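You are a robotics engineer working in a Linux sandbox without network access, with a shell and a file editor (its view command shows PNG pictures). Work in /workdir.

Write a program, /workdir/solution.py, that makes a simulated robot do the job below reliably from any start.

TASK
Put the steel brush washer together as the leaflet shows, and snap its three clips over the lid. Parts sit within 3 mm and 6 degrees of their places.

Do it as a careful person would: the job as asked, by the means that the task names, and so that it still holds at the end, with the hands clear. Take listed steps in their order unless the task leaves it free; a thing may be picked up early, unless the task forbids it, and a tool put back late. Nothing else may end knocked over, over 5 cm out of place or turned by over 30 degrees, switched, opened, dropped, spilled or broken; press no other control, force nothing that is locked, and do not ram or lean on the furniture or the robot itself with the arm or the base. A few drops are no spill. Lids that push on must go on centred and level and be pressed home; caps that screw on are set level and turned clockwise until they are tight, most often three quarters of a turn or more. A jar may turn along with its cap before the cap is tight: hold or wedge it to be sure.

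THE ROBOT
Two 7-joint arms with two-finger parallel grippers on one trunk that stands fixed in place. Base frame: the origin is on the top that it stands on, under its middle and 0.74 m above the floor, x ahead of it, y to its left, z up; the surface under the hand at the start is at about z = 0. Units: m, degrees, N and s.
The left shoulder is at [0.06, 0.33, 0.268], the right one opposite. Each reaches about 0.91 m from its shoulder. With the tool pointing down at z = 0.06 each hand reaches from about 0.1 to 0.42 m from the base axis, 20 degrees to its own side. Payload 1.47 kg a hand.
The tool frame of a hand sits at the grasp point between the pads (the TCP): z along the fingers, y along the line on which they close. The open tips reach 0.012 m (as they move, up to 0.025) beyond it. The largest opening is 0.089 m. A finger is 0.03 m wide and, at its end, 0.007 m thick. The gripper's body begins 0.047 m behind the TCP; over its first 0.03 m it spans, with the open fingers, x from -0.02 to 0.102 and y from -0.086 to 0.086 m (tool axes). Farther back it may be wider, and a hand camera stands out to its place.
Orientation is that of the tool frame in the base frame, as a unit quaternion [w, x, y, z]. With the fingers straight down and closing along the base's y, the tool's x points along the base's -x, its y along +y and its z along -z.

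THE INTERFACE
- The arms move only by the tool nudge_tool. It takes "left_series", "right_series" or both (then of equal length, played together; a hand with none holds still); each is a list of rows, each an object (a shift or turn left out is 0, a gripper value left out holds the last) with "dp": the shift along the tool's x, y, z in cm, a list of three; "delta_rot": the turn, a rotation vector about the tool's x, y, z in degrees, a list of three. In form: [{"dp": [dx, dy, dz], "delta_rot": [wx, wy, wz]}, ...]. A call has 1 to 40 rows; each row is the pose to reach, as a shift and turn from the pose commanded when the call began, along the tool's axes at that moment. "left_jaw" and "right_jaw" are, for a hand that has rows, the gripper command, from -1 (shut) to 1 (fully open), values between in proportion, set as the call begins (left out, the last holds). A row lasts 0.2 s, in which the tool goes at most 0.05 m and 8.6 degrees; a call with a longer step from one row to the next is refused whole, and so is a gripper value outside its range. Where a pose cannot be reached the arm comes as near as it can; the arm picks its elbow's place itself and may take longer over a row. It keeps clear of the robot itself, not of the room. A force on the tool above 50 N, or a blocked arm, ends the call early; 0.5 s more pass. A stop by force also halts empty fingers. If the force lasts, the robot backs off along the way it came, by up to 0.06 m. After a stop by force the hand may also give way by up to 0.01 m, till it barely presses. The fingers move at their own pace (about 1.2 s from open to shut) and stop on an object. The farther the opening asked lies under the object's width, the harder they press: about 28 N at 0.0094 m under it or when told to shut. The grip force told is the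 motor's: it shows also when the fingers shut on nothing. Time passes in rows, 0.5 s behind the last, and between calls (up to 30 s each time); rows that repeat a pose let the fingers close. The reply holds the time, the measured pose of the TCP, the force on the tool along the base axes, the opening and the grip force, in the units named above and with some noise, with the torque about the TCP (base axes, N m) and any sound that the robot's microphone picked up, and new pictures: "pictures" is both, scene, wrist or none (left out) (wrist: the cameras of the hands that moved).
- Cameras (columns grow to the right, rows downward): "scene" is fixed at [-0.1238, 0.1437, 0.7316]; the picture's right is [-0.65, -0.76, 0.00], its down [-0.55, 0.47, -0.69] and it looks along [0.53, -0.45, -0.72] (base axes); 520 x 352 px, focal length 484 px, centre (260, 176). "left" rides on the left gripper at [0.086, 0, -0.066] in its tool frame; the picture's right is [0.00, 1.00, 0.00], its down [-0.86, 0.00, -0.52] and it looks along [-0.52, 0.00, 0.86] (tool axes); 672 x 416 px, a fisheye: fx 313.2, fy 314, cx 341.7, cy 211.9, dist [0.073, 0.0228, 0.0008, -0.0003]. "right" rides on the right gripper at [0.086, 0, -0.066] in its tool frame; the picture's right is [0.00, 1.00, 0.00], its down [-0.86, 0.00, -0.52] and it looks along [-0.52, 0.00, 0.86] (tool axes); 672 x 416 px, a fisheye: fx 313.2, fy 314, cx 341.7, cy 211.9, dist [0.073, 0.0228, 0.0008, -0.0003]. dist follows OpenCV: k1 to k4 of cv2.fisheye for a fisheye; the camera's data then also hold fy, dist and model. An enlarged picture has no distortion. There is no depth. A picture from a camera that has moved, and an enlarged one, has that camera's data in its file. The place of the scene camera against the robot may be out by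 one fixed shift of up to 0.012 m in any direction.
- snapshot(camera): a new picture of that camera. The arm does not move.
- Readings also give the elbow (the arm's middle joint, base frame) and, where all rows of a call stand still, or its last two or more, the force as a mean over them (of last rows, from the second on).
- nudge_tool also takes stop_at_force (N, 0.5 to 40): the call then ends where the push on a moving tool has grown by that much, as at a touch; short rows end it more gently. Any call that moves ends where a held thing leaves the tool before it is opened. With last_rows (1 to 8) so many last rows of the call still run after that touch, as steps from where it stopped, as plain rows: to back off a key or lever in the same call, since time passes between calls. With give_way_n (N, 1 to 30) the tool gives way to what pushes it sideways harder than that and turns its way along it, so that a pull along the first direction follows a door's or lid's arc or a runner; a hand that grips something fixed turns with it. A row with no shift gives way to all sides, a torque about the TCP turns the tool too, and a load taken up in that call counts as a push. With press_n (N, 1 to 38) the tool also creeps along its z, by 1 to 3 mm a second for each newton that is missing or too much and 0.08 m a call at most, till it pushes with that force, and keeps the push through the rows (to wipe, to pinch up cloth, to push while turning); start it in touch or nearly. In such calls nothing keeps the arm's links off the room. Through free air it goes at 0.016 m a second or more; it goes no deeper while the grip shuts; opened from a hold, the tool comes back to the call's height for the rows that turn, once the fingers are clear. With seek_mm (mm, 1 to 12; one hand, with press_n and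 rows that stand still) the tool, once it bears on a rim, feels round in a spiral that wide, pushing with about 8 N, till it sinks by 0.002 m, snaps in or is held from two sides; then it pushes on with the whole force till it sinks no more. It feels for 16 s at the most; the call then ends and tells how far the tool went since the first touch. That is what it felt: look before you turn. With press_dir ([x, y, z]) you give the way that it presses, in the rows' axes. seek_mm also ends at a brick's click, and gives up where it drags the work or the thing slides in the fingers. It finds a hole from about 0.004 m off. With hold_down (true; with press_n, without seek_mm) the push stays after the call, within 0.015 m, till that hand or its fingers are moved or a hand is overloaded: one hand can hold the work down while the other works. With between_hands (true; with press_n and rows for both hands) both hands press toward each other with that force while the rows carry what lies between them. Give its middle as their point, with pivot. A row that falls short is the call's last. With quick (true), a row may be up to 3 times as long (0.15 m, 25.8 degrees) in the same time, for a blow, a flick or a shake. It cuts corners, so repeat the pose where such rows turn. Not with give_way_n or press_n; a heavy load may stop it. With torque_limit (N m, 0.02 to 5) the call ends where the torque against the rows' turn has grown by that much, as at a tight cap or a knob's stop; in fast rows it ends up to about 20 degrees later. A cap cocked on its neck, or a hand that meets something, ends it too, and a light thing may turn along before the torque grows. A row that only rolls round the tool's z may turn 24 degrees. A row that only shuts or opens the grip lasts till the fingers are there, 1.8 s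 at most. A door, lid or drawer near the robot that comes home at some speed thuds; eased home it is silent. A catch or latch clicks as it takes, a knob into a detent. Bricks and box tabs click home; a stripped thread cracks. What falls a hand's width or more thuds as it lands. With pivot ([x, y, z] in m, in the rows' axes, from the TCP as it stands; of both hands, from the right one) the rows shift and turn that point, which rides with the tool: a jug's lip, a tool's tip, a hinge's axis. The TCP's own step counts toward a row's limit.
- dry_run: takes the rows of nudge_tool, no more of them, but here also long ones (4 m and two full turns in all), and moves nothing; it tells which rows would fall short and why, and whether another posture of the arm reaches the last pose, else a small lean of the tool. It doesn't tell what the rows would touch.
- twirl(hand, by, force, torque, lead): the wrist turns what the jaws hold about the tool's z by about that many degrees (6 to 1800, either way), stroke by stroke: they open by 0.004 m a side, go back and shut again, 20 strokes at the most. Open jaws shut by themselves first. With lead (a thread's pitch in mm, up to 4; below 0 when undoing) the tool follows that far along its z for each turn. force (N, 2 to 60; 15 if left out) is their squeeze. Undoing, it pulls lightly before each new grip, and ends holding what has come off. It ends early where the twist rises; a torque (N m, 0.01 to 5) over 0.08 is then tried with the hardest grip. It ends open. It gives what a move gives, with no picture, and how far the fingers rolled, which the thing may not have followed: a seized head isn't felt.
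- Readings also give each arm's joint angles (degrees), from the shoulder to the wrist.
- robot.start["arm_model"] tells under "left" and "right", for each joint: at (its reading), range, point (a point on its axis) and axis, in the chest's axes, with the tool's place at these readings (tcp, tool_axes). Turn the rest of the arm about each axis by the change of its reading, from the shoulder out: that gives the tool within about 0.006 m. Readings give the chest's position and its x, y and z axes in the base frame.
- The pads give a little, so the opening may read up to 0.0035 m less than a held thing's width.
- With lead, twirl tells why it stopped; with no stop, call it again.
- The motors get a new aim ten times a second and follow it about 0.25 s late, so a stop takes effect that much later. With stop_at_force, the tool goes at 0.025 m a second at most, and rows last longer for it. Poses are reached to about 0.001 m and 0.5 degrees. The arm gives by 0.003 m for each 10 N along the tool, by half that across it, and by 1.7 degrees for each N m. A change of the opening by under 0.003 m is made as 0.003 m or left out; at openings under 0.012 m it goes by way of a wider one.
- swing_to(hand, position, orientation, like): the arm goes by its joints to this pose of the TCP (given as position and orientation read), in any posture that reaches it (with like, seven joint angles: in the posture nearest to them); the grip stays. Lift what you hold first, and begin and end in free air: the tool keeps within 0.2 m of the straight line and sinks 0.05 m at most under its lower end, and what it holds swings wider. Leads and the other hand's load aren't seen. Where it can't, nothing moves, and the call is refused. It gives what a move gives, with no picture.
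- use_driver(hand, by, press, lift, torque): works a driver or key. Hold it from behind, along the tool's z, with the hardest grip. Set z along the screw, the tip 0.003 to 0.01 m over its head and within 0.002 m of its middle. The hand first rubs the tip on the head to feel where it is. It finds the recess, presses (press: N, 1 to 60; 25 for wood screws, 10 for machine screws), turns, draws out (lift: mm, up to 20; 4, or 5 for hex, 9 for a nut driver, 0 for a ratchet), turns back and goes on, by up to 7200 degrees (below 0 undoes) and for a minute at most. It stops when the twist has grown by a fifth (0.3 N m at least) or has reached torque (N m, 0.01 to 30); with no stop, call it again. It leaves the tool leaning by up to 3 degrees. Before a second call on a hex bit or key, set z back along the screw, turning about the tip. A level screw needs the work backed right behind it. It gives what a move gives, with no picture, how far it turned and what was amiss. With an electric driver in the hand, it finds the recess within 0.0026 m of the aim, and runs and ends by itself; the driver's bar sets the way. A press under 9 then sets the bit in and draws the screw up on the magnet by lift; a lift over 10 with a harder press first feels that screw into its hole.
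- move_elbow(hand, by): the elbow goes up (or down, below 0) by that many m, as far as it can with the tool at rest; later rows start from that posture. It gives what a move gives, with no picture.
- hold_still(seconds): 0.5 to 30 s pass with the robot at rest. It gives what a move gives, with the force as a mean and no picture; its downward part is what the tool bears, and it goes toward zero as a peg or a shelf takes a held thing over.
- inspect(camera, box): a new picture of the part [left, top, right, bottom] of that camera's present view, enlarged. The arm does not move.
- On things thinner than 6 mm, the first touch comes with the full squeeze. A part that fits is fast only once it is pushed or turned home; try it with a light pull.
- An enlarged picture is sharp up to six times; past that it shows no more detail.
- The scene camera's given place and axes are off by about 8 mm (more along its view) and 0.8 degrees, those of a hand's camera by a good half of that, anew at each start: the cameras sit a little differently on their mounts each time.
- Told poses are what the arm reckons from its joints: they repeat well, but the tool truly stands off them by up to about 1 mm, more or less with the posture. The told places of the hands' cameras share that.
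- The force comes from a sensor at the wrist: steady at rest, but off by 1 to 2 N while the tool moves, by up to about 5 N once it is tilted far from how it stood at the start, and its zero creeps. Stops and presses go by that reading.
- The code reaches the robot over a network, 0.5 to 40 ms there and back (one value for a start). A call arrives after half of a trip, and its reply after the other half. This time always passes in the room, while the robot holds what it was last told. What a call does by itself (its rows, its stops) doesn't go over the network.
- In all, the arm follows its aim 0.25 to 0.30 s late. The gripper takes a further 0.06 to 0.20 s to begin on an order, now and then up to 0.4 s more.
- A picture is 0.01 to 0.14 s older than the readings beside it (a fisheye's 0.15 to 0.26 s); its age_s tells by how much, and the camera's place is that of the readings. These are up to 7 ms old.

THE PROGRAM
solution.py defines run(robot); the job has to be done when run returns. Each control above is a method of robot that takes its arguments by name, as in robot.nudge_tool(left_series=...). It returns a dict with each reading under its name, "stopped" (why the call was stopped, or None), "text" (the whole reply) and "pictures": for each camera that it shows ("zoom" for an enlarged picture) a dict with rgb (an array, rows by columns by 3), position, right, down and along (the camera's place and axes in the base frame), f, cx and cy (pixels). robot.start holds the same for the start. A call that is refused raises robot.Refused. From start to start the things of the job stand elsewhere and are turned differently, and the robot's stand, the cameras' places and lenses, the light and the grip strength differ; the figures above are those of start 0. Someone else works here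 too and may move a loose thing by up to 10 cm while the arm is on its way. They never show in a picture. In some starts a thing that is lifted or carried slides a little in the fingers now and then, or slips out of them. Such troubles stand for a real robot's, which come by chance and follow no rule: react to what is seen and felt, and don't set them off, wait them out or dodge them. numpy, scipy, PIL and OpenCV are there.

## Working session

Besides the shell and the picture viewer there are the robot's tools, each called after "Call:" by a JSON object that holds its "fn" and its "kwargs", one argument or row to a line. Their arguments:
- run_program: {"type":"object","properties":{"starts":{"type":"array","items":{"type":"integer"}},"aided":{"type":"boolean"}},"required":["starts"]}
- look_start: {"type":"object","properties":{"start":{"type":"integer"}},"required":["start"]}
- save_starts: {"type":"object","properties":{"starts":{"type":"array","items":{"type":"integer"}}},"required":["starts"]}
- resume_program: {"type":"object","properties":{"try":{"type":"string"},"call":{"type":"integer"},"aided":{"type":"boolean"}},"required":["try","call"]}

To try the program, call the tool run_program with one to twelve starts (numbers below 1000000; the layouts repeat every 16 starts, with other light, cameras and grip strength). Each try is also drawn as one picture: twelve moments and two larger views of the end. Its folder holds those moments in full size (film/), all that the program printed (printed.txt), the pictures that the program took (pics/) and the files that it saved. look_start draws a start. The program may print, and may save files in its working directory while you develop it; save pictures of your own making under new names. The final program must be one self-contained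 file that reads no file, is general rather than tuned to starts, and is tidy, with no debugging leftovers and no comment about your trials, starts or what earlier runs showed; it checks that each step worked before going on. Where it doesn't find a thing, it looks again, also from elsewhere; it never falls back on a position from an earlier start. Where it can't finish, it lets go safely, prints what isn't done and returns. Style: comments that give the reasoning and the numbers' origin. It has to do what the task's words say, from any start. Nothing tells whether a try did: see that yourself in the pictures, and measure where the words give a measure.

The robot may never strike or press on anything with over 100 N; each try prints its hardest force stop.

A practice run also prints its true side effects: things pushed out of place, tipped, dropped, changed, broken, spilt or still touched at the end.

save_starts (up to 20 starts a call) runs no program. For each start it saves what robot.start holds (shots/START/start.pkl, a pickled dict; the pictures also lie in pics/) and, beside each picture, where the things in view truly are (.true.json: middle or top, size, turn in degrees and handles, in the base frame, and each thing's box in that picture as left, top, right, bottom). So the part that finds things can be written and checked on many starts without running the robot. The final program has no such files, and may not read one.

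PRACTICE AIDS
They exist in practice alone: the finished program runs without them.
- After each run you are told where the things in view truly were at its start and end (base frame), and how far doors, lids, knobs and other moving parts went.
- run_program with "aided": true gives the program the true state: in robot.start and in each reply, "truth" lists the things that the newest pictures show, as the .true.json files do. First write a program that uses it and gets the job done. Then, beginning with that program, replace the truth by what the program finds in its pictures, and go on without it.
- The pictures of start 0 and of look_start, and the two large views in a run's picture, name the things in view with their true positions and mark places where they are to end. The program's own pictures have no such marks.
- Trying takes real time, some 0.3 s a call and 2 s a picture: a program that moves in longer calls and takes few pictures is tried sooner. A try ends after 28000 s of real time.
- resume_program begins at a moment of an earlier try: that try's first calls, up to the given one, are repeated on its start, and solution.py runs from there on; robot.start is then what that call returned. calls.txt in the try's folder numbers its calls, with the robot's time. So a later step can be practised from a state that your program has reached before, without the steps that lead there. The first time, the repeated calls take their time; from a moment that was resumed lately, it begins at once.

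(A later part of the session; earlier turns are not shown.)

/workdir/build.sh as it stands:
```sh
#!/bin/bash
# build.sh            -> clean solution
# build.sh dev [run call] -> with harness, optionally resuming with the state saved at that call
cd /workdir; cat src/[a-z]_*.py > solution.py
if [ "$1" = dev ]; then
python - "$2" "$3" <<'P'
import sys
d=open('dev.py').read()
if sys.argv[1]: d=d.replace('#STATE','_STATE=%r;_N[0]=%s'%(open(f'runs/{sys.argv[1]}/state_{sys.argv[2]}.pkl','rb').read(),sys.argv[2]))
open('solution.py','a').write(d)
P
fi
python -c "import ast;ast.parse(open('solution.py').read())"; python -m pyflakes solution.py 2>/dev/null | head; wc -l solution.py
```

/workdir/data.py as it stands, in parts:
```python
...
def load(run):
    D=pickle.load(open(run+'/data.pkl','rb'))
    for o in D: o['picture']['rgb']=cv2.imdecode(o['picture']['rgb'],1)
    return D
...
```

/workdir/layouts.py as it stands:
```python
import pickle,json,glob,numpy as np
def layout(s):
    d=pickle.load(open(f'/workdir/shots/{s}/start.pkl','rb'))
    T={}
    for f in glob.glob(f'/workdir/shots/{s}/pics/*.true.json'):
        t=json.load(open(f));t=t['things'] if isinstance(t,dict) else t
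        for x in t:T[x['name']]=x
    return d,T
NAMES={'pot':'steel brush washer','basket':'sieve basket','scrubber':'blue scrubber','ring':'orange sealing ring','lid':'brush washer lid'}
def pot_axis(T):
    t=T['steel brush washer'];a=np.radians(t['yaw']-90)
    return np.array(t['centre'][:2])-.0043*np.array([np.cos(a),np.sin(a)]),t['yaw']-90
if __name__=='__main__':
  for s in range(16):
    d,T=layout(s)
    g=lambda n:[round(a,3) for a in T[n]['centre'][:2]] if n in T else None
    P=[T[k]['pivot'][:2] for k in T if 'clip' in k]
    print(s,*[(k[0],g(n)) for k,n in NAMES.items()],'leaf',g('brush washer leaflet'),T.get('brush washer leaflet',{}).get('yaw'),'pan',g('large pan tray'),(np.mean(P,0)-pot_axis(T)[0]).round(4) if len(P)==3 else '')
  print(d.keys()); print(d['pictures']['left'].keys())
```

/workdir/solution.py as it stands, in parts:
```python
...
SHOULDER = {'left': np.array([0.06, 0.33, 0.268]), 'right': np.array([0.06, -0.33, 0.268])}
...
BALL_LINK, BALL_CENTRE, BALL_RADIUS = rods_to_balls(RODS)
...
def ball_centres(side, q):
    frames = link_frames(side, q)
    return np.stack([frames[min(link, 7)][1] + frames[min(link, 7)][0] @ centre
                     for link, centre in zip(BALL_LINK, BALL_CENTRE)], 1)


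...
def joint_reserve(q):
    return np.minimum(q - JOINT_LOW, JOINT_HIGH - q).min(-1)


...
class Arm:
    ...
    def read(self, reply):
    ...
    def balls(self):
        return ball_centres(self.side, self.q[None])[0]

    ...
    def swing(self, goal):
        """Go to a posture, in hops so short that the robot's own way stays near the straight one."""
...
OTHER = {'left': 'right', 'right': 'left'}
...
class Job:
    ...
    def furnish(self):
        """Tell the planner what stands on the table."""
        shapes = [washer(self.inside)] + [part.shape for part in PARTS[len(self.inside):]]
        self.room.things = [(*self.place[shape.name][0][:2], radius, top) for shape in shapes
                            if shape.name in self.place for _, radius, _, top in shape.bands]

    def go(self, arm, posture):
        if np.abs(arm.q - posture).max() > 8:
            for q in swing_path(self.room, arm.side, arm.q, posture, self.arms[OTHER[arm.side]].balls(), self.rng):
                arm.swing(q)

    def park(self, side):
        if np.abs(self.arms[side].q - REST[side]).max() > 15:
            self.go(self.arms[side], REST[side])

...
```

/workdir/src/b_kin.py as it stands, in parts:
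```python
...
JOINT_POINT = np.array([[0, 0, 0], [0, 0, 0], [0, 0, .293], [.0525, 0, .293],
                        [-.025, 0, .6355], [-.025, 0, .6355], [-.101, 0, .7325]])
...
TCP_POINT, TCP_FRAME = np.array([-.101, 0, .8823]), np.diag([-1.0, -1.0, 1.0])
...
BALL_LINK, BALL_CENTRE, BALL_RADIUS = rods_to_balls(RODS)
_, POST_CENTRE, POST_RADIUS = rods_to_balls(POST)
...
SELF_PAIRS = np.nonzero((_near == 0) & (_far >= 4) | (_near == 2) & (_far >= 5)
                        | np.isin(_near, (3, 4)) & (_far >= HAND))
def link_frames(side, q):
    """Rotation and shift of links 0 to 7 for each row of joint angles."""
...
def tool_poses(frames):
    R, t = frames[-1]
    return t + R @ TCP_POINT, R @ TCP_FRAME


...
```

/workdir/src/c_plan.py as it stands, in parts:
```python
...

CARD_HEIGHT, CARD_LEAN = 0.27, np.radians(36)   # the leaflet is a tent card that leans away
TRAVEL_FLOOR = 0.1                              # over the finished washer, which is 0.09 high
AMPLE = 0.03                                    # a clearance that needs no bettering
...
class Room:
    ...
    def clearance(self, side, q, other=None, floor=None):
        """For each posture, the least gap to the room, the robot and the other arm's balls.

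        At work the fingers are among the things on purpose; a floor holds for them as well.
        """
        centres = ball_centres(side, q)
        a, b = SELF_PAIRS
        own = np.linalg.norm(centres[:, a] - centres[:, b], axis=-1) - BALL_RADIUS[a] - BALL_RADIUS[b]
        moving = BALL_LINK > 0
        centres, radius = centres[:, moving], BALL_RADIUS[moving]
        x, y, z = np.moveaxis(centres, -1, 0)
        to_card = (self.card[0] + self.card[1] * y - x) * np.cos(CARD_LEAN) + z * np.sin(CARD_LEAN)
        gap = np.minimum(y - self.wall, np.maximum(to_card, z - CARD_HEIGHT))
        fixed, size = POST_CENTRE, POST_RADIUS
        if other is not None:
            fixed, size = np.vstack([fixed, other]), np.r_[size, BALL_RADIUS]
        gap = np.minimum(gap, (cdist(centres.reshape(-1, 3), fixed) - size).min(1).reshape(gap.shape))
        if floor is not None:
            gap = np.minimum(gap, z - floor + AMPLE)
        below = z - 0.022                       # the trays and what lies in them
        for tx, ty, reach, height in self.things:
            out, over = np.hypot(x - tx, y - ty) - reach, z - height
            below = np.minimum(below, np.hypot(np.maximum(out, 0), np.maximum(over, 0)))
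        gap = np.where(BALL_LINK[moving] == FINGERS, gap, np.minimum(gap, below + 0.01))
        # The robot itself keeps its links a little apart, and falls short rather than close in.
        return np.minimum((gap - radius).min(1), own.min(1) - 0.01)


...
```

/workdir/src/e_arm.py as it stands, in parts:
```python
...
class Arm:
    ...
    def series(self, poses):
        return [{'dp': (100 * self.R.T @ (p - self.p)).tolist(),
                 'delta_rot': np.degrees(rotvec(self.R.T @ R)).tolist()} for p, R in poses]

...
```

```bash
cd /workdir; python layouts.py | cut -c1-250; cat t_plan.py | head -40
```

```text
0 ('p', [0.353, -0.122]) ('b', [0.366, -0.306]) ('s', [0.228, -0.121]) ('r', [0.208, -0.263]) ('l', [0.175, -0.454]) leaf [0.553, -0.275] -85.0 pan [0.265, 0.147] [0.001  0.0006]
1 ('p', [0.302, -0.245]) ('b', [0.426, -0.188]) ('s', [0.465, -0.494]) ('r', [0.291, -0.353]) ('l', [0.311, -0.509]) leaf [0.614, -0.365] -90.0 pan [0.315, 0.097] 
2 ('p', [0.295, -0.057]) ('b', [0.409, -0.327]) ('s', [0.301, -0.386]) ('r', [0.182, -0.202]) ('l', [0.395, -0.183]) leaf [0.626, -0.266] -89.0 pan [0.315, 0.197] [0.0004 0.0013]
3 ('p', [0.256, -0.275]) ('b', [0.373, -0.156]) ('s', [0.191, -0.185]) ('r', [0.262, -0.45]) ('l', [0.165, -0.574]) leaf [0.564, -0.353] -90.0 pan [0.265, 0.047] [-0.0013 -0.    ]
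4 ('p', [0.283, -0.121]) ('b', [0.155, -0.173]) ('s', [0.441, -0.158]) ('r', [0.295, -0.255]) ('l', [0.419, -0.436]) leaf [0.602, -0.265] -91.0 pan [0.315, 0.197] [-0.0016  0.0007]
5 ('p', [0.321, -0.06]) ('b', [0.18, -0.215]) ('s', [0.419, -0.062]) ('r', [0.295, -0.255]) ('l', [0.383, -0.434]) leaf [0.606, -0.236] -84.0 pan [0.315, 0.197] [-0.0002  0.0013]
6 ('p', [0.287, -0.014]) ('b', [0.373, -0.371]) ('s', [0.394, -0.276]) ('r', [0.206, -0.151]) ('l', [0.214, -0.406]) leaf [0.614, -0.201] -86.0 pan [0.315, 0.197] [-0.0005  0.0002]
7 ('p', [0.315, -0.171]) ('b', [0.445, -0.363]) ('s', [0.139, -0.512]) ('r', [0.319, -0.47]) ('l', [0.278, -0.311]) leaf None None pan [0.315, -0.003] [-0.0005 -0.0006]
8 ('p', [0.206, -0.102]) ('b', [0.417, -0.076]) ('s', [0.474, -0.327]) ('r', [0.295, -0.255]) ('l', [0.181, -0.253]) leaf [0.623, -0.232] -92.0 pan [0.315, 0.197] [0.0008 0.0011]
9 ('p', [0.345, -0.106]) ('b', [0.221, -0.051]) ('s', [0.251, -0.25]) ('r', [0.179, -0.26]) ('l', [0.418, -0.308]) leaf [0.59, -0.185] -94.0 pan [0.315, 0.197] [-0.0005 -0.0014]
10 ('p', [0.284, -0.08]) ('b', [0.328, -0.173]) ('s', [0.211, -0.259]) ('r', [0.311, -0.333]) ('l', [0.147, -0.489]) leaf [0.585, -0.248] -95.0 pan [0.315, 0.097] [-0.0015  0.0008]
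11 ('p', [0.26, -0.083]) ('b', [0.412, -0.382]) ('s', [0.127, -0.493]) ('r', [0.245, -0.355]) ('l', [0.309, -0.215]) leaf [0.564, -0.365] -90.0 pan [0.265, 0.097] [0.0007 0.0016]
12 ('p', [0.258, -0.183]) ('b', [0.451, -0.179]) ('s', [0.365, -0.2]) ('r', [0.343, -0.364]) ('l', [0.178, -0.432]) leaf None None pan [0.315, 0.097] [0.0014 0.0009]
13 ('p', [0.399, -0.127]) ('b', [0.277, -0.031]) ('s', [0.446, -0.282]) ('r', [0.295, -0.255]) ('l', [0.151, -0.24]) leaf [0.595, -0.239] -86.0 pan [0.315, 0.197] [-0.0009 -0.0015]
14 ('p', [0.411, -0.089]) ('b', [0.29, -0.122]) ('s', [0.466, -0.31]) ('r', [0.295, -0.255]) ('l', [0.187, -0.238]) leaf [0.622, -0.252] -87.0 pan [0.315, 0.197] [ 0.0006 -0.0009]
15 ('p', [0.399, -0.098]) ('b', [0.181, -0.193]) ('s', [0.266, -0.085]) ('r', [0.361, -0.291]) ('l', [0.167, -0.297]) leaf [0.625, -0.302] -89.0 pan [0.315, 0.147] [-0.0007  0.0009]
dict_keys(['stopped', 'text', 'clock', 'left_position', 'left_orientation', 'left_contact_force', 'left_moment', 'left_grip_width', 'left_gripper_force', 'left_joint angles', 'left_elbow', 'right_position', 'right_orientation', 'right_contact_force',
dict_keys(['position', 'right', 'down', 'along', 'f', 'cx', 'cy', 'fy', 'dist', 'model', 'age_s', 'rgb'])
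import sys,time
exec(''.join(open(f'src/{n}.py').read() for n in ('a_geom','b_kin','c_plan')))
from layouts import *
def true_room(T):
    wall=T['large pan tray']['centre'][1]-.697
    L=T.get('brush washer leaflet')
    if L is None: return Room(wall,np.array([.50,0]))
    a=np.radians(L['yaw']+90);c=np.array(L['centre'][:2])-.0965*np.array([np.cos(a),np.sin(a)]);k=-np.tan(a)
    return Room(wall,np.array([c[0]-k*c[1],k]))
PARKP={'left':(np.array([.25,.38,.35]),attitude(180)),'right':(np.array([.33,-.37,.5]),attitude(180))}
LEANS=(0,-12,12)
def part_routes(c,gz,pot,pz,leans=(0,)):
    out=[]
    for side in SIDES:
      rs=[];B=SHOULDER[side][:2]
      a0,a1=[np.degrees(np.arctan2(*(v-B)[::-1])) for v in (c,pot)];r0,r1=[np.linalg.norm(v-B) for v in (c,pot)]
      for h in range(0,360,20):
       for lean in leans:
        for dh in (0,-60,60):
          hs=[h+(a1-a0+dh)*s for s in (0,.3,.65,1)];R=[attitude(x,lean) for x in hs]
          g=np.r_[c,gz];t=np.r_[pot,pz];z=gz+.085
          via=[(np.r_[B,z]+slant(a0+(a1-a0)*s)*max(.22,r0+(r1-r0)*s),Rr) for s,Rr in zip((.3,.65),R[1:3])]
          rs.append(Route([(g+UP*.1,R[0]),(g,R[0]),(g+UP*.085,R[0]),*via,(np.r_[pot,z],R[3]),(t,R[3])],abs(lean)/20+abs(dh)/200,(h,lean,dh)))
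      out.append(rs)
    return out
def clip_pose(pot,az,spin,th,lam):
    piv=np.r_[pot,.042]+.039*slant(az)
    return piv+.0285*slant(az,th)+.006*slant(az,lam+90)+.018*slant(az,lam),attitude(az,lam,spin)
def clip_routes(pot,az):
    rs=[]
    for spin in (0,180):
        for mid in (0,-8,8,16):
            P=[]
            for th in (115,80,45):
                P+=[clip_pose(pot,az,spin,th-s,mid+18-s) for s in (0,18,36)]
            R=P[0][1]
            rs.append(Route([(P[0][0]+UP*.09,R)]+P+[(P[-1][0]+UP*.05,P[-1][1])],abs(mid)/20,(spin,mid)))
    return rs
def paddle_routes(pot,az,r,h):
    rs=[]
```

```bash
cd /workdir; grep -n "blocked" -B3 -A3 runs/025_start3/printed.txt | cut -c1-300 | head -20; sed -n 654,656p runs/025_start3/calls.txt
python - <<'P'
import re
s=open('src/c_plan.py').read()
s=s.replace("""CARD_HEIGHT, CARD_LEAN = 0.27, np.radians(36)   # the leaflet is a tent card that leans away
""","""# The leaflet is a tent card that leans away, with a wall right behind it.
CARD_HEIGHT, CARD_DEPTH, CARD_LEAN = 0.27, 0.19, np.radians(36)
""")
s=s.replace("""        gap = np.minimum(y - self.wall, np.maximum(to_card, z - CARD_HEIGHT))
""","""        back = self.card[0] + self.card[1] * SHOULDER['right'][1] + CARD_DEPTH
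        gap = np.minimum(np.minimum(y - self.wall, back - x), np.maximum(to_card, z - CARD_HEIGHT))
""")
open('src/c_plan.py','w').write(s)
b=open('build.sh').read()
b=b.replace("python -c \"import ast","[ -n \"$EXP\" ] && cat $EXP >> solution.py\npython -c \"import ast")
open('build.sh','w').write(b)
P
cat > x_margin.py <<'P'

def _work(s):
    rec=[];rng=np.random.default_rng(1);s.furnish()
    def inter(side,q,o):
        c=ball_centres(side,q);m=BALL_LINK>0
        d=cdist(c[:,m].reshape(-1,3),o).reshape(len(q),m.sum(),-1)-BALL_RADIUS[m][:,None]-BALL_RADIUS
        return d.reshape(len(q),-1).min(1)
    for fixed,qs in (('right',[[146,28,-136,151,21,67,78],[36,-7,-26,140,24,57,144]]),('left',[[82,34,-21,87,-1,70,-144],[12,3,44,136,-3,26,-90]])):
      for qf in qs:
        mv=s.arms[OTHER[fixed]];fx=s.arms[fixed]
        try:
            s.park(mv.side);s.go(fx,np.array(qf,float))
        except Stuck as e: print('setup',e);continue
        o=fx.balls()
        for it in range(45):
            c=mv.q+rng.uniform(-50,50,(3000,7));c=c[joint_reserve(c)>8]
            c=c[s.room.clearance(mv.side,c,None,TRAVEL_FLOOR)>0.05]
            g=inter(mv.side,c,o);want=rng.uniform(.012,.11)
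            pick=None
            for i in np.argsort(abs(g-want))[:60]:
                path=np.linspace(mv.q,c[i],14)
                if s.room.clearance(mv.side,path,None,TRAVEL_FLOOR).min()>.035 and inter(mv.side,path,o)[2:].min()>min(g[i],inter(mv.side,mv.q[None],o)[0])-.002: pick=i;break
            if pick is None: continue
            q0=mv.q.copy()
            try: mv.swing(c[pick]);out='ok'
            except Stuck as e: out=str(e)[:90]
            rec.append((mv.side,q0,c[pick],fx.q.copy(),mv.q.copy(),out))
            print(mv.side,'%.0f'%(g[pick]*1e3),'from %.0f'%(inter(mv.side,q0[None],o)[0]*1e3),'off %.0f'%np.abs(mv.q-c[pick]).max(),out)
        _pk.dump(rec,open('margin.pkl','wb'))
Job.work=_work
P
EXP=x_margin.py ./build.sh dev 025_start3 498
```

```text
335-[647] let_go
336-[649] snap_clip 2
337-[651]  plan left cost 0.83 gap 69 [90 15  0] [-139  -89  -73   79 -106  115   30]
338:[654]   stop: stopped (left hand): the arm was blocked (arm near the other arm); the commanded pose is now the measured one ('l', array([  85.9, -202.1,  680.2]), array([-8.1, 16. , 12.4]))
339:Trying another way: stopped (left hand): the arm was blocked (arm near the other arm); the commanded pose is now the measured one
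340:[655]   stop: stopped (right hand): the arm was blocked; the commanded pose is now the measured one ('l', array([-49.4, -38.5, 707.9]), array([ 0.9,  2.5, -2.1]))
341:Trying another way: stopped (right hand): the arm was blocked; the commanded pose is now the measured one
342-[658]  plan right cost 0.04 gap 57 [-90  15   0] [ 146   28 -136  151   21   67   78]
343-[662]  plan left cost 0.76 gap 27 [90 25  0] [ 94  36 -10  84 -22  62  12]
344-[665] REFUSED swing_to it found no way there; nothing moved
654 1081.9 s nudge_tool
655 1081.9 s dry_run
656 1084.5 s nudge_tool
1611 solution.py
```

Call:
{"fn": "resume_program", "kwargs": {
  "try": "025_start3",
  "call": 498,
  "aided": true
}}

```text
start 3: the program ran to its end; ended at 1164 s after 202 calls; force stops 2, the hardest at 62 N; side effects: none; picture: runs/026_start3/film.png
truly, at the start (base frame, m): steel brush washer middle [0.256, -0.275, 0.033], turned -85.0 degrees; sieve basket middle [0.373, -0.156, 0.025], turned -29.0 degrees; blue scrubber middle [0.191, -0.185, 0.023], turned 136.0 degrees; orange sealing ring middle [0.262, -0.45, 0.018], turned -112.0 degrees; brush washer lid middle [0.165, -0.574, 0.016], turned -30.0 degrees; draining tray middle [0.284, -0.502, 0.007], turned -112.0 degrees; brush washer leaflet middle [0.564, -0.353, 0.133], turned -90.0 degrees; three well mixing dish middle [0.327, 0.047, 0.014], turned -90.0 degrees; second toggle clip middle [0.291, -0.32, 0.033], turned to 115.0 degrees (shut 0.0, open 115.0); violet watercolour pan middle [0.257, -0.023, 0.012], turned -96.0 degrees; black watercolour pan middle [0.257, 0.026, 0.012], turned -87.0 degrees; large pan tray middle [0.265, 0.047, 0.005], turned -90.0 degrees; maroon watercolour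 pan middle [0.257, 0.071, 0.012], turned -92.0 degrees; forest watercolour pan middle [0.257, 0.115, 0.012], turned -97.0 degrees; first toggle clip middle [0.204, -0.279, 0.033], turned to 115.0 degrees (shut 0.0, open 115.0); third toggle clip middle [0.283, -0.225, 0.033], turned to 115.0 degrees (shut 0.0, open 115.0)
truly, at the end (base frame, m): steel brush washer middle [0.256, -0.278, 0.033], turned -85.0 degrees; brush washer lid middle [0.259, -0.278, 0.075], turned 53.0 degrees; colour chart middle [0.584, 0.31, 0.133], turned -90.0 degrees; brush washer leaflet middle [0.565, -0.353, 0.133], turned -90.0 degrees
truly, parts that move: second toggle clip turns from 0 (shut) to 115 (open) degrees: 115 at the start, 6.6 to 115 on the way, 7.2 at the end; first toggle clip turns from 0 (shut) to 115 (open) degrees: 115 at the start, 6.6 to 115 on the way, 7.1 at the end; third toggle clip turns from 0 (shut) to 115 (open) degrees: 115 at the start, 6.4 to 115 on the way, 7.2 at the end
om 26 off 46 swing refused: it found no way there; nothing moved
right 59 from 26 off 3 ok
right 50 from 59 off 5 ok
[631] REFUSED swing_to it found no way there; nothing moved
right 37 from 52 off 43 swing refused: it found no way there; nothing moved
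right 75 from 52 off 1 ok
right 60 from 73 off 5 ok
right 79 from 61 off 86 ok
right 98 from 90 off 4 ok
right 65 from 101 off 3 ok
right 99 from 64 off 1 ok
right 96 from 98 off 0 ok
right 17 from 96 off 18 ok
right 103 from 78 off 1 ok
right 43 from 103 off 3 ok
right 21 from 42 off 3 ok
[643] REFUSED swing_to it found no way there; nothing moved
right 44 from 19 off 48 swing refused: it found no way there; nothing moved
right 107 from 19 off 1 ok
right 94 from 106 off 1 ok
right 64 from 95 off 2 ok
right 48 from 268 off 4 ok
right 65 from 48 off 2 ok
right 87 from 65 off 6 ok
right 70 from 87 off 8 ok
right 31 from 70 off 6 ok
right 16 from 29 off 5 ok
right 49 from 16 off 5 ok
right 92 from 50 off 57 ok
[659] REFUSED swing_to it found no way there; nothing moved
right 73 from 98 off 28 swing refused: it found no way there; nothing moved
right 32 from 98 off 2 ok
right 61 from 31 off 1 ok
right 18 from 61 off 3 ok
right 109 from 18 off 3 ok
right 72 from 108 off 4 ok
right 31 from 72 off 0 ok
right 72 from 31 off 4 ok
right 69 from 72 off 3 ok
right 51 from 70 off 3 ok
right 39 from 52 off 5 ok
right 54 from 39 off 5 ok
right 36 from 53 off 26 ok
right 64 from 37 off 2 ok
right 103 from 64 off 59 ok
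right 82 from 103 off 2 ok
right 55 from 82 off 11 ok
right 33 from 55 off 31 ok
right 78 from 32 off 3 ok
[678] REFUSED swing_to it found no way there; nothing moved
right 23 from 79 off 36 swing refused: it found no way there; nothing moved
[679] REFUSED swing_to it found no way there; nothing moved
right 21 from 79 off 50 swing refused: it found no way there; nothing moved
right 98 from 79 off 8 ok
right 92 from 99 off 28 ok
right 93 from 127 off 32 ok
right 40 from 114 off 6 ok
right 86 from 39 off 1 ok
right 105 from 86 off 0 ok
right 38 from 105 off 3 ok
right 102 from 38 off 1 ok
right 74 from 102 off 1 ok
right 86 from 75 off 3 ok
right 24 from 86 off 2 ok
right 38 from 25 off 3 ok
right 47 from 38 off 3 ok
right 110 from 43 off 2 ok
[694] REFUSED swing_to it found no way there; nothing moved
right 87 from 110 off 31 swing refused: it found no way there; nothing moved
right 79 from 110 off 2 ok
Not done: a clip is open by 6 degrees; a clip is open by 6 degrees; a clip is open by 7 degrees
[700] cpu 33
```

```bash
cd /workdir; cat > an_margin.py <<'P'
import pickle,sys
exec(''.join(open(f'/workdir/src/{n}.py').read() for n in ('a_geom','b_kin','c_plan')))
np.set_printoptions(precision=0,suppress=True,linewidth=200)
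rec=pickle.load(open(sys.argv[1],'rb'))
def parts(side,q,qo):
    c=ball_centres(side,q);o=ball_centres('left' if side=='right' else 'right',qo[None])[0];m=BALL_LINK>0
    d=cdist(c[:,m].reshape(-1,3),o).reshape(len(q),m.sum(),-1)-BALL_RADIUS[m][:,None]-BALL_RADIUS
    k=np.unravel_index(d.argmin(),d.shape)
    a,b=SELF_PAIRS;own=np.linalg.norm(c[:,a]-c[:,b],axis=-1)-BALL_RADIUS[a]-BALL_RADIUS[b];j=np.unravel_index(own.argmin(),own.shape)
    p=cdist(c[:,m].reshape(-1,3),POST_CENTRE).reshape(len(q),m.sum(),-1)-BALL_RADIUS[m][:,None]-POST_RADIUS
    return 'inter %3.0f (%d-%d) own %3.0f (%d-%d) post %3.0f'%(d.min()*1e3,BALL_LINK[m][k[1]],BALL_LINK[k[2]],own.min()*1e3,BALL_LINK[a[j[1]]],BALL_LINK[b[j[1]]],p.min()*1e3)
n=0
for side,q0,g,qo,q1,out in rec:
    off=np.abs(q1-g).max()
    if out!='ok' or off>12:
        path=np.linspace(q0,g,15);P=tool_poses(link_frames(side,path))[0]
        print(side[0],'goal',parts(side,g[None],qo),'| path',parts(side,path[1:],qo)[:15],'sink %.0f'%((min(P[0,2],P[-1,2])-P[:,2].min())*1e3),'off %.0f'%off,out[:14],g,P[-1]*1e3)
    else: n+=1
print(n,'fine')
print(sorted([parts(s,q1[None],qo)[6:15] for s,q0,g,qo,q1,out in rec if out=='ok'])[:30])
P
python an_margin.py runs/026_start3/margin.pkl
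```

```text
l goal inter 110 (8-4) own 200 (0-4) post  57 | path inter  45 (8-4) sink 0 off 46 swing refused: [  10.  -27.   59.   81.  -23.   27. -105.] [  81. -218.  800.]
l goal inter  97 (9-4) own 186 (2-5) post 180 | path inter  57 (9-4) sink 0 off 32 ok [ -67.   56.  130.  141. -101.  -14.  -91.] [177. -56. 526.]
l goal inter  37 (9-3) own 117 (4-8) post  80 | path inter  37 (9-3) sink 0 off 192 ok [ -47.   22.  126.  143.  -47.  -64. -135.] [  31. -119.  564.]
l goal inter  84 (9-4) own 142 (2-6) post 136 | path inter  51 (9-3) sink 0 off 42 ok [141. -83. -48. 143. 142.  16.  77.] [139. -59. 559.]
l goal inter  89 (9-4) own 164 (4-8) post 216 | path inter  89 (9-4) sink 0 off 46 swing refused: [152. -60. -77. 125.  89.  80. 154.] [177. -73. 597.]
l goal inter  26 (9-3) own 199 (4-8) post  55 | path inter  26 (9-3) sink 0 off 44 swing refused: [ 46. -45.  29. 128. 108.  47. 118.] [ -23. -143.  603.]
l goal inter  28 (6-3) own 154 (4-8) post  75 | path inter  27 (6-3) sink 0 off 40 swing refused: [ 77.  20.  35.  69. 107.  93.  93.] [-261. -106.  758.]
l goal inter  96 (6-6) own 119 (4-8) post 229 | path inter  57 (8-4) sink 0 off 46 swing refused: [ 37.  40.  37.  57. 160. 114.  16.] [ 379. -107.  785.]
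l goal inter  71 (6-4) own 104 (4-8) post  52 | path inter  63 (6-4) sink 0 off 41 swing refused: [ 96.  32. -11.  35. 125. 126.  42.] [-171.  -36.  770.]
l goal inter 110 (6-4) own 185 (4-8) post 117 | path inter  58 (8-4) sink 0 off 48 swing refused: [ 75.  34.   1.  28. 107.  69.  49.] [  26. -285.  840.]
l goal inter  45 (6-4) own  95 (4-8) post 193 | path inter  45 (6-4) sink 0 off 45 swing refused: [ 50.  12.  18.  93. 158. 129.  74.] [170. -82. 778.]
l goal inter  61 (6-4) own 144 (4-8) post  74 | path inter  61 (6-4) sink 0 off 17 ok [ 81.  44.   4.  13. 121. 103.  39.] [ -89. -119.  824.]
l goal inter  76 (8-6) own 125 (4-8) post 330 | path inter  76 (8-6) sink 0 off 42 swing refused: [ -4.  60.  69.  90.  78. 112. -26.] [312. -87. 519.]
l goal inter  13 (9-4) own 193 (4-8) post 169 | path inter  13 (9-4) sink 0 off 47 swing refused: [  27.   -1.   42.  107. -100.   -7.   42.] [ 178. -288.  459.]
l goal inter  64 (9-6) own 162 (4-8) post 330 | path inter  64 (9-6) sink 0 off 153 ok [ -6.  39.  72. 108.  -3. -37. -83.] [ 516. -209.  475.]
l goal inter  23 (9-4) own 170 (4-8) post 134 | path inter  23 (9-4) sink 0 off 43 swing refused: [ 97.  24. -60.  73. 109.  82. -68.] [ 257. -307.  623.]
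l goal inter  45 (8-4) own 188 (4-8) post 141 | path inter  34 (9-4) sink 0 off 28 ok [ 69.  55. -29.   9.  11.  64. 112.] [ 420. -364.  531.]
r goal inter  52 (4-4) own 149 (4-8) post 117 | path inter  52 (4-4) sink 1 off 14 ok [ 117.   42. -119.   87.    0.   98.  123.] [ 438. -218.  510.]
r goal inter  69 (8-4) own 149 (4-8) post 185 | path inter  69 (8-4) sink 8 off 42 swing refused: [137.  10. -72.  79. -37.  97.  87.] [361.  46. 505.]
r goal inter  17 (8-4) own 137 (4-8) post 283 | path inter  17 (8-4) sink 0 off 47 swing refused: [132. -23. -54. 103. -38.  95. 154.] [324.   9. 390.]
r goal inter  19 (9-4) own 117 (4-8) post 110 | path inter  19 (9-4) sink 0 off 40 swing refused: [139.  22. -77.  58. -18. 117.  92.] [230.  54. 554.]
r goal inter  36 (8-4) own 152 (4-8) post 304 | path inter  34 (9-4) sink 0 off 35 swing refused: [139. -40. -67. 101. -22.  97. 129.] [315.  -9. 364.]
r goal inter  56 (3-4) own 161 (4-8) post 122 | path inter  32 (9-4) sink 0 off 65 ok [ 97.  35. -57.  19.  36.  92.  35.] [160. 291. 630.]
r goal inter  42 (8-4) own 179 (4-8) post 133 | path inter  32 (9-4) sink 0 off 239 ok [ 73. -33.  -6. 114.  69.  73.   9.] [ 29.  77. 630.]
r goal inter   5 (8-4) own 122 (4-8) post  97 | path inter   5 (8-4) sink 0 off 47 swing refused: [ 159.   10.  -88.   75. -134.  -62. -163.] [ -8. 179. 526.]
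r goal inter  26 (4-6) own 178 (4-8) post 321 | path inter  26 (4-6) sink 0 off 41 swing refused: [ 161.  -66.  -37.   71.  -88.  -24. -134.] [ 393. -251.  972.]
r goal inter  26 (8-6) own 105 (4-8) post 290 | path inter  25 (8-6) sink 0 off 189 ok [ 125.  -30. -117.  111. -103.  -70.  -55.] [ 470. -106.  453.]
r goal inter  29 (4-6) own 178 (4-8) post 200 | path inter  29 (4-6) sink 0 off 46 swing refused: [ 34.  22.  -0. 103. 118.  74.  91.] [499. 196. 384.]
r goal inter  37 (9-4) own 163 (4-8) post 250 | path inter  37 (9-4) sink 0 off 43 swing refused: [ 90. -15. -39.  92.  29.  89. 136.] [266.  59. 517.]
r goal inter  79 (4-6) own 199 (4-8) post 310 | path inter  74 (8-4) sink 0 off 86 ok [148. -62. -78.  97.  36.  48.  50.] [435. 118. 541.]
r goal inter  17 (4-6) own 166 (4-8) post 170 | path inter  17 (4-6) sink 0 off 18 ok [162. -64. -34. 124. 115.  85.  66.] [  30. -211.  846.]
r goal inter  44 (5-6) own 158 (4-8) post 281 | path inter  33 (5-4) sink 0 off 48 swing refused: [128. -61. -54. 124.  91.  93. -47.] [ 155. -120.  732.]
r goal inter  92 (5-6) own 177 (4-8) post 120 | path inter  58 (6-6) sink 0 off 57 ok [ 152. -102.  -41.  142.   -1.   75.   84.] [  20. -129.  475.]
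r goal inter  73 (6-6) own  91 (4-8) post 171 | path inter  73 (6-6) sink 0 off 28 swing refused: [110. -59. -53. 146.  66. 132.  33.] [  46. -267.  548.]
r goal inter  36 (9-4) own 196 (4-8) post 206 | path inter  35 (9-4) sink 0 off 26 ok [112. -44. -33. 116.  35.  57.  41.] [120.  67. 606.]
r goal inter 103 (8-4) own 200 (0-4) post 211 | path inter  66 (9-4) sink 0 off 59 ok [ 76. -11.   2.  86.  72.  38.  38.] [ 86. 226. 760.]
r goal inter  33 (8-4) own 200 (0-4) post 177 | path inter  33 (8-4) sink 0 off 31 ok [ 99.   0. -20.  83. 135.  41.  76.] [102. 283. 779.]
r goal inter  23 (8-4) own 200 (0-4) post 215 | path inter  23 (8-4) sink 0 off 36 swing refused: [55.  1. 16. 94. 96. 17. 28.] [279. 294. 584.]
r goal inter  21 (3-6) own 176 (4-8) post 178 | path inter  21 (3-6) sink 0 off 50 swing refused: [ 43.  62.   2.   9. 154.  77.  59.] [461. 170. 781.]
r goal inter  92 (3-6) own 128 (4-8) post 186 | path inter  91 (3-6) sink 0 off 28 ok [ 43.  42. -16.   8.  56. 110.  23.] [365. 180. 572.]
r goal inter  93 (3-6) own 162 (4-8) post 180 | path inter  93 (3-6) sink 0 off 32 ok [ 58.  40. -20.   6.  85.  90.  49.] [165. 253. 739.]
r goal inter  87 (6-6) own 192 (4-8) post 219 | path inter  87 (6-6) sink 22 off 31 swing refused: [-29.  32.  95.  99. 144.  61.  48.] [440. 143. 713.]
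138 fine
[' 12 (9-5)', ' 16 (8-6)', ' 18 (8-4)', ' 19 (5-4)', ' 20 (8-4)', ' 20 (9-4)', ' 21 (8-4)', ' 22 (3-5)', ' 25 (5-6)', ' 26 (8-6)', ' 26 (9-4)', ' 28 (9-4)', ' 29 (6-4)', ' 29 (8-4)', ' 31 (8-4)', ' 31 (8-5)', ' 31 (9-4)', ' 31 (9-6)', ' 32 (6-4)', ' 32 (8-4)', ' 32 (9-4)', ' 33 (8-4)', ' 33 (9-6)', ' 33 (9-6)', ' 33 (9-8)', ' 34 (4-5)', ' 34 (9-2)', ' 36 (9-0)', ' 36 (9-4)', ' 37 (9-3)']
```

```bash
cd /workdir; cat > an2.py <<'P'
import pickle,sys
exec(''.join(open(f'/workdir/src/{n}.py').read() for n in ('a_geom','b_kin','c_plan')))
np.set_printoptions(precision=0,suppress=True,linewidth=220)
rec=pickle.load(open(sys.argv[1],'rb'))
def skel(side,q):
    F=link_frames(side,q);pt=lambda k,p:F[k][1]+F[k][0]@np.array(p)
    P=[pt(0,(0,0,0)),pt(3,JOINT_POINT[3]),pt(5,JOINT_POINT[5]),pt(7,JOINT_POINT[6]),pt(7,TCP_POINT)]
    return [np.linspace(a,b,12).swapaxes(0,1) for a,b in zip(P,P[1:])]
rows=[]
for side,q0,g,qo,q1,out in rec:
    off=np.abs(q1-g).max()
    A=skel(side,g[None]);B=skel('left' if side=='right' else 'right',qo[None])
    D=np.array([[cdist(a[0],b[0]).min() for b in B] for a in A])
    A=skel(side,np.linspace(q0,g,15));Dp=np.array([[cdist(a.reshape(-1,3),b[0]).min() for b in B] for a in A])
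    bad=out!='ok' or (off>12 and g[3]>22)
    k=np.unravel_index(D.argmin(),D.shape)
    rows.append((D.min()*1e3,Dp.min()*1e3,side[0],'BAD' if bad else 'ok','%d-%d'%k,'R' if out!='ok' else 'off%.0f'%off))
rows.sort()
print(' | '.join('%.0f/%.0f %s %s %s'%(r[0],r[1],r[2],r[4],'.' if r[3]=='ok' else r[5].upper()) for r in rows))
P
python an2.py runs/026_start3/margin.pkl
```

```text
51/51 l 3-1 R | 61/61 l 3-1 . | 82/82 r 1-1 R | 103/99 l 3-1 . | 105/105 l 3-0 R | 105/103 l 3-2 . | 106/106 l 3-1 . | 110/108 l 3-2 . | 112/112 r 3-1 . | 114/114 l 3-0 OFF192 | 114/95 r 3-1 R | 114/114 r 3-1 . | 115/115 l 3-2 . | 116/113 l 3-2 . | 116/116 r 1-1 . | 117/117 l 3-3 . | 118/118 l 3-0 . | 119/98 r 3-1 R | 120/113 r 3-1 R | 121/121 r 3-1 R | 121/116 l 3-1 . | 122/122 r 1-2 R | 123/123 r 1-1 . | 126/126 l 3-0 . | 127/127 l 3-0 . | 128/128 r 3-0 R | 129/121 l 3-1 . | 134/112 r 3-1 . | 136/134 l 1-0 R | 138/138 l 3-0 . | 140/140 l 3-1 . | 140/124 r 1-1 . | 141/141 l 3-1 . | 142/122 l 3-1 R | 142/126 l 3-1 . | 142/139 r 3-0 . | 143/143 r 2-2 . | 143/125 r 3-3 . | 143/61 l 3-3 . | 144/144 l 3-1 . | 146/146 r 3-2 . | 146/146 l 3-1 . | 152/126 r 3-1 . | 152/152 l 3-3 . | 153/136 l 3-1 . | 153/138 l 3-1 . | 154/119 l 3-3 . | 154/137 r 3-1 . | 155/155 r 1-1 R | 156/156 r 3-1 R | 156/154 l 3-1 . | 159/159 l 3-1 . | 160/116 l 3-3 . | 160/160 r 3-0 . | 161/161 l 3-1 . | 162/162 l 3-0 . | 162/162 l 1-1 . | 162/112 l 3-1 . | 163/126 l 3-3 . | 163/163 r 3-2 . | 163/143 l 3-1 . | 164/155 r 3-2 . | 164/164 l 3-1 . | 165/165 r 3-1 . | 166/166 l 3-0 . | 168/103 l 3-1 . | 170/170 l 3-1 . | 171/171 r 2-0 . | 171/114 r 1-1 . | 172/172 r 3-1 . | 172/172 r 1-1 . | 173/164 r 3-1 . | 173/173 r 2-1 . | 173/153 l 3-1 . | 173/173 r 1-1 OFF18 | 174/174 l 3-1 . | 175/163 r 3-1 . | 175/143 r 1-1 . | 175/175 l 1-0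 R | 176/176 r 1-2 OFF86 | 176/176 l 2-0 . | 177/116 l 3-1 . | 178/143 r 3-0 OFF239 | 178/168 l 2-1 . | 179/159 l 3-1 OFF153 | 179/105 l 3-1 . | 180/180 r 1-1 . | 181/160 l 2-1 . | 181/181 r 3-1 . | 181/181 r 3-1 OFF26 | 182/175 r 1-1 OFF14 | 183/167 r 3-1 R | 184/184 r 3-0 OFF31 | 184/170 r 3-1 . | 186/186 l 1-1 R | 188/185 r 3-1 . | 188/188 r 3-1 . | 188/188 l 3-1 R | 189/189 r 3-1 . | 190/190 r 1-2 . | 191/174 r 3-1 . | 192/114 l 3-1 OFF42 | 192/182 r 3-1 . | 193/193 l 3-0 . | 193/193 r 3-0 . | 193/193 l 1-1 R | 193/193 l 1-1 . | 194/140 l 3-1 OFF32 | 194/143 r 2-2 . | 194/175 r 1-1 . | 194/194 l 1-1 . | 195/146 r 2-1 . | 196/196 l 3-1 . | 197/197 l 3-1 . | 197/197 r 0-2 R | 198/198 l 3-1 . | 198/198 l 2-2 . | 199/179 r 3-2 OFF189 | 204/106 l 3-0 . | 204/204 r 3-1 . | 205/187 r 3-1 . | 206/144 l 3-0 . | 206/192 l 3-1 R | 208/160 l 3-1 . | 208/110 l 3-2 . | 208/126 l 2-1 . | 210/206 l 3-1 . | 210/193 r 3-0 OFF59 | 211/207 l 1-1 . | 212/212 r 3-0 . | 213/213 r 3-1 . | 213/197 l 3-1 . | 213/213 l 1-1 . | 216/216 r 0-1 . | 218/158 l 2-1 . | 218/142 r 0-1 . | 219/219 r 1-1 . | 219/197 r 3-1 . | 219/147 l 3-0 . | 220/196 l 2-0 . | 222/222 r 2-1 . | 223/192 l 3-1 . | 223/179 l 3-1 . | 223/223 r 1-1 . | 223/218 r 2-0 . | 224/165 r 3-1 . | 225/159 r 3-0 . | 227/227 r 1-1 . | 227/170 r 3-0 . | 227/188 r 3-2 . | 227/177 l 1-0 . | 228/226 l 3-0 . | 229/146 r 1-1 . | 229/163 r 3-2 . | 230/181 r 3-1 . | 230/178 r 0-1 . | 230/217 r 0-1 . | 231/224 r 2-1 . | 231/173 l 2-1 . | 232/193 l 1-1 . | 236/236 r 0-1 . | 236/229 r 0-1 . | 237/237 r 1-2 R | 237/152 r 3-1 . | 238/180 r 1-1 . | 243/228 l 1-1 . | 244/210 l 3-1 . | 246/231 l 2-1 . | 247/228 l 1-1 R | 249/244 r 1-1 R | 250/188 r 2-1 . | 251/172 r 3-1 . | 255/183 r 1-1 . | 259/195 r 2-2 OFF57 | 261/208 l 2-1 . | 267/138 l 3-1 . | 267/218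 r 1-1 . | 272/164 l 3-0 R | 275/214 r 2-1 . | 287/204 l 3-0 .
```

```bash
cd /workdir; cat > an3.py <<'P'
import pickle,sys
exec(''.join(open(f'/workdir/src/{n}.py').read() for n in ('a_geom','b_kin','c_plan')))
np.set_printoptions(precision=0,suppress=True,linewidth=220)
rec=pickle.load(open(sys.argv[1],'rb'))
def bc(side,q,flip):
    F=link_frames(side,q);C=BALL_CENTRE.copy()
    for l in flip: C[BALL_LINK==l,1]*=-1
    return np.stack([F[min(l,7)][1]+F[min(l,7)][0]@c for l,c in zip(BALL_LINK,C)],1)
def auc(d,bad): return (d[bad][:,None]<d[~bad][None]).mean()
bad=np.array([out!='ok' or (np.abs(q1-g).max()>12 and g[3]>22) for side,q0,g,qo,q1,out in rec])
sides=np.array([r[0] for r in rec])
for fl in ((),(2,),(4,),(2,4),(2,4,5,6)):
  for fr in ((),(2,),(4,),(2,4),(2,4,5,6)):
    f={'left':fl,'right':fr};d=[]
    for side,q0,g,qo,q1,out in rec:
        o='left' if side=='right' else 'right'
        A=bc(side,g[None],f[side])[0];B=bc(o,qo[None],f[o])[0]
        d.append((cdist(A,B)-BALL_RADIUS[:,None]-BALL_RADIUS).min())
    d=np.array(d);print(fl,fr,'%.2f'%auc(d,bad),end=' | ')
  print()
# other features
G=np.array([r[2] for r in rec]);Q0=np.array([r[1] for r in rec])
for j in range(7): print(j,'%.2f %.2f %.2f'%(auc(G[:,j],bad),auc(-np.abs(G[:,j]),bad),auc(-np.abs(G-Q0)[:,j],bad)))
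P=np.array([tool_poses(link_frames(r[0],r[2][None]))[0][0] for r in rec])
print([round(auc(P[:,k],bad),2) for k in range(3)])
print(''.join('X' if b else '.' for b in bad))
P
python an3.py runs/026_start3/margin.pkl; python - <<'P'
import pickle
for s in range(16):
    d=pickle.load(open(f'/workdir/shots/{s}/start.pkl','rb'));print(s,d['pictures']['scene']['position'],d['chest position'])
P
```

```text
() () 0.64 | () (2,) 0.63 | () (4,) 0.63 | () (2, 4) 0.62 | () (2, 4, 5, 6) 0.62 | 
(2,) () 0.64 | (2,) (2,) 0.63 | (2,) (4,) 0.63 | (2,) (2, 4) 0.62 | (2,) (2, 4, 5, 6) 0.62 | 
(4,) () 0.64 | (4,) (2,) 0.63 | (4,) (4,) 0.64 | (4,) (2, 4) 0.63 | (4,) (2, 4, 5, 6) 0.62 | 
(2, 4) () 0.64 | (2, 4) (2,) 0.63 | (2, 4) (4,) 0.64 | (2, 4) (2, 4) 0.63 | (2, 4) (2, 4, 5, 6) 0.62 | 
(2, 4, 5, 6) () 0.66 | (2, 4, 5, 6) (2,) 0.66 | (2, 4, 5, 6) (4,) 0.66 | (2, 4, 5, 6) (2, 4) 0.66 | (2, 4, 5, 6) (2, 4, 5, 6) 0.64 | 
0 0.37 0.61 0.51
1 0.54 0.68 0.55
2 0.59 0.51 0.56
3 0.44 0.56 0.55
4 0.45 0.54 0.59
5 0.51 0.49 0.61
6 0.39 0.54 0.51
[np.float64(0.54), np.float64(0.43), np.float64(0.42)]
...X.........X..XXX.X....X..XXXX............X...............X.......X...X.....................X.X...XXX....XX..X...XX..X..X....X...X..........XX...........X.X..X.XX..............X.
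0 [-0.1238  0.1437  0.7316] [-0.0001, 0.0001, 0.268]
1 [-0.0192  0.0893  0.795 ] [0.0001, -0.0, 0.268]
2 [-0.1789  0.1929  0.7813] [0.0, -0.0001, 0.268]
3 [-0.042   0.2955  0.734 ] [-0.0001, -0.0, 0.2681]
4 [0.0567 0.0128 0.9524] [0.0, -0.0, 0.2679]
5 [-0.2217  0.206   0.6826] [0.0, -0.0002, 0.268]
6 [-0.168   0.1362  0.7712] [-0.0, 0.0, 0.2679]
7 [0.0607 0.1919 0.8562] [-0.0, -0.0, 0.2681]
8 [-0.1128  0.2109  0.7526] [-0.0001, -0.0, 0.268]
9 [-0.1086  0.1557  0.8252] [0.0002, -0.0002, 0.2682]
10 [-0.0284  0.262   0.7074] [0.0001, -0.0001, 0.2679]
11 [-0.2417  0.2288  0.7274] [-0.0002, -0.0001, 0.2681]
12 [-0.018   0.2418  0.7089] [0.0, 0.0, 0.268]
13 [-0.1117  0.3146  0.6315] [0.0, 0.0, 0.2681]
14 [-0.009   0.1745  0.7987] [-0.0001, -0.0001, 0.268]
15 [-0.2173  0.2269  0.7138] [0.0, 0.0002, 0.2679]
```

```bash
cd /workdir; cat > an4.py <<'P'
import pickle,sys
exec(''.join(open(f'/workdir/src/{n}.py').read() for n in ('a_geom','b_kin','c_plan')))
np.set_printoptions(precision=2,suppress=True,linewidth=220)
rec=pickle.load(open(sys.argv[1],'rb'))
def auc(d,bad): return (d[bad][:,None]<d[~bad][None]).mean(axis=(0,1))
bad=np.array([out!='ok' or (np.abs(q1-g).max()>12 and g[3]>22) for side,q0,g,qo,q1,out in rec])
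C=np.array([ball_centres(r[0],np.linspace(r[1],r[2],5)[1:])[:,BALL_LINK>0].reshape(-1,3) for r in rec])
g=np.stack(np.meshgrid(np.arange(-.4,.7,.05),np.arange(-.5,.5,.05),np.arange(0,1.2,.05),indexing='ij'),-1).reshape(-1,3)
D=np.array([cdist(c,g).min(0) for c in C]);A=auc(D,bad)
for i in np.argsort(-A)[:5]: print(g[i],A[i])
# by group
for k in range(4):
    s=slice(45*k,45*k+45);print(k,bad[s].mean())
# per link pair distances at the goal
L=[2,3,4,5,6,8,9];M=[0]+L
def pd(r):
    A=ball_centres(r[0],np.linspace(r[1],r[2],6)[1:]);B=ball_centres('left' if r[0]=='right' else 'right',r[3][None])[0]
    d=(cdist(A.reshape(-1,3),B).reshape(5,len(B),-1)-BALL_RADIUS[:,None]-BALL_RADIUS).min(0)
    return [[d[BALL_LINK==a][:,BALL_LINK==b].min() for b in M] for a in L]
D=np.array([pd(r) for r in rec]);print(auc(D,bad))
print('least gap with ok');print((D[~bad].min(0)*1e3).round())
# which bad ones are not explained by going under that
lim=D[~bad].min(0)
for r,d,b in zip(rec,D,bad):
    if b: k=np.unravel_index((d-lim).argmin(),lim.shape);print('%.0f(%d-%d)'%((d-lim).min()*1e3,L[k[0]],M[k[1]]),end=' ')
P
python an4.py runs/026_start3/margin.pkl
```

```text
[-0.05 -0.45  0.25] 0.6017766017766017
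[-0.05 -0.5   0.25] 0.6004536004536004
[-0.05 -0.5   0.3 ] 0.5991305991305992
[-0.1  -0.5   0.25] 0.5983745983745984
[0.6  0.4  1.15] 0.5981855981855981
0 0.26666666666666666
1 0.06666666666666667
2 0.3111111111111111
3 0.17777777777777778
[[0.42 0.46 0.56 0.58 0.59 0.6  0.57 0.58]
 [0.4  0.44 0.5  0.55 0.57 0.58 0.58 0.57]
 [0.42 0.46 0.5  0.55 0.58 0.59 0.58 0.56]
 [0.46 0.49 0.53 0.57 0.6  0.61 0.56 0.53]
 [0.49 0.52 0.58 0.57 0.55 0.53 0.49 0.49]
 [0.47 0.56 0.61 0.58 0.48 0.44 0.41 0.41]
 [0.46 0.56 0.62 0.54 0.41 0.39 0.38 0.39]]
least gap with ok
[[416. 322. 240.  93.  60. 103. 150. 224.]
 [349. 259. 170.  24.  12.  67. 158. 237.]
 [298. 223. 141.  47.  57.  48. 163. 244.]
 [242. 145.  69.  21.  91.  24.  54. 132.]
 [167. 140.  65.  21.  18.  19.  54.  99.]
 [101.  84.  39.  18.  26.  16.  43.  71.]
 [ 35.  36.  37.  17.  13.  11.  34.  57.]]
31(8-4) 44(9-4) -0(9-3) 39(9-3) 71(9-4) -11(9-3) -37(6-3) 49(8-4) -9(4-3) 49(8-4) 25(6-4) 60(8-6) -31(8-2) 53(9-6) 6(9-4) 5(4-4) 26(4-3) -1(8-4) 2(9-4) 18(8-4) 24(8-4) -14(9-3) -48(4-8) 9(8-6) -18(4-6) 20(9-4) -8(4-9) -45(4-8) -39(5-5) -36(4-9) 54(6-6) 18(9-4) 58(9-4) -4(8-3) -17(5-5) -106(4-9) 3(2-8) 
```

```bash
cd /workdir; python - <<'P'
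import pickle,numpy as np
rec=pickle.load(open('runs/026_start3/margin.pkl','rb'))
B=[(s,q0.round(1).tolist(),g.round(1).tolist(),qo.round(1).tolist()) for s,q0,g,qo,q1,out in rec if out!='ok' or (np.abs(q1-g).max()>12 and g[3]>22)]
B=[b for b in B if abs(b[3][0]-146)<9 or abs(b[3][0]-82)<9]
open('x_margin2.py','w').write('\n_B=%r\n'%B+'''
def _work(s):
    s.furnish();rec=[]
    def inter(side,q,o):
        c=ball_centres(side,q[None])[0];d=cdist(c,o)-BALL_RADIUS[:,None]-BALL_RADIUS;k=np.unravel_index(d.argmin(),d.shape)
        return '%.0f(%d-%d)'%(d.min()*1e3,BALL_LINK[k[0]],BALL_LINK[k[1]])
    for side,q0,g,qo in _B:
        mv=s.arms[side];fx=s.arms[OTHER[side]];q0,g,qo=map(np.array,(q0,g,qo))
        try:
            s.park(fx.side);s.go(mv,q0);mv.swing(q0)
        except Stuck as e: print('setup',e);continue
        try: mv.swing(g);a='alone off %.0f'%np.abs(mv.q-g).max()
        except Stuck as e: a='alone REFUSED'
        try:
            s.park(mv.side);s.go(fx,qo);s.go(mv,q0)
        except Stuck as e: print(a,'setup2',e);continue
        o=fx.balls();b='all fine'
        for q in np.linspace(mv.q,g,6)[1:]:
            (p,),(R,)=tool_poses(link_frames(side,q[None]))
            t=s.robot.r.dry_run(**{side+'_series':mv.series([(p,R)])})['text'][:230].replace('\\n',' ');q1=mv.q.copy()
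            try:
                mv.swing(q)
                if np.abs(mv.q-q).max()>15: b='OFF at %s from %s: %s'%(inter(side,q,o),inter(side,q1,o),t);break
            except Stuck as e: b='REF at %s from %s: %s'%(inter(side,q,o),inter(side,q1,o),t);break
        print('##',side[0],g.round(),a,'|',b)
Job.work=_work
''')
print(len(B))
P
EXP=x_margin2.py ./build.sh dev 025_start3 498
```

```text
26
1609 solution.py
```

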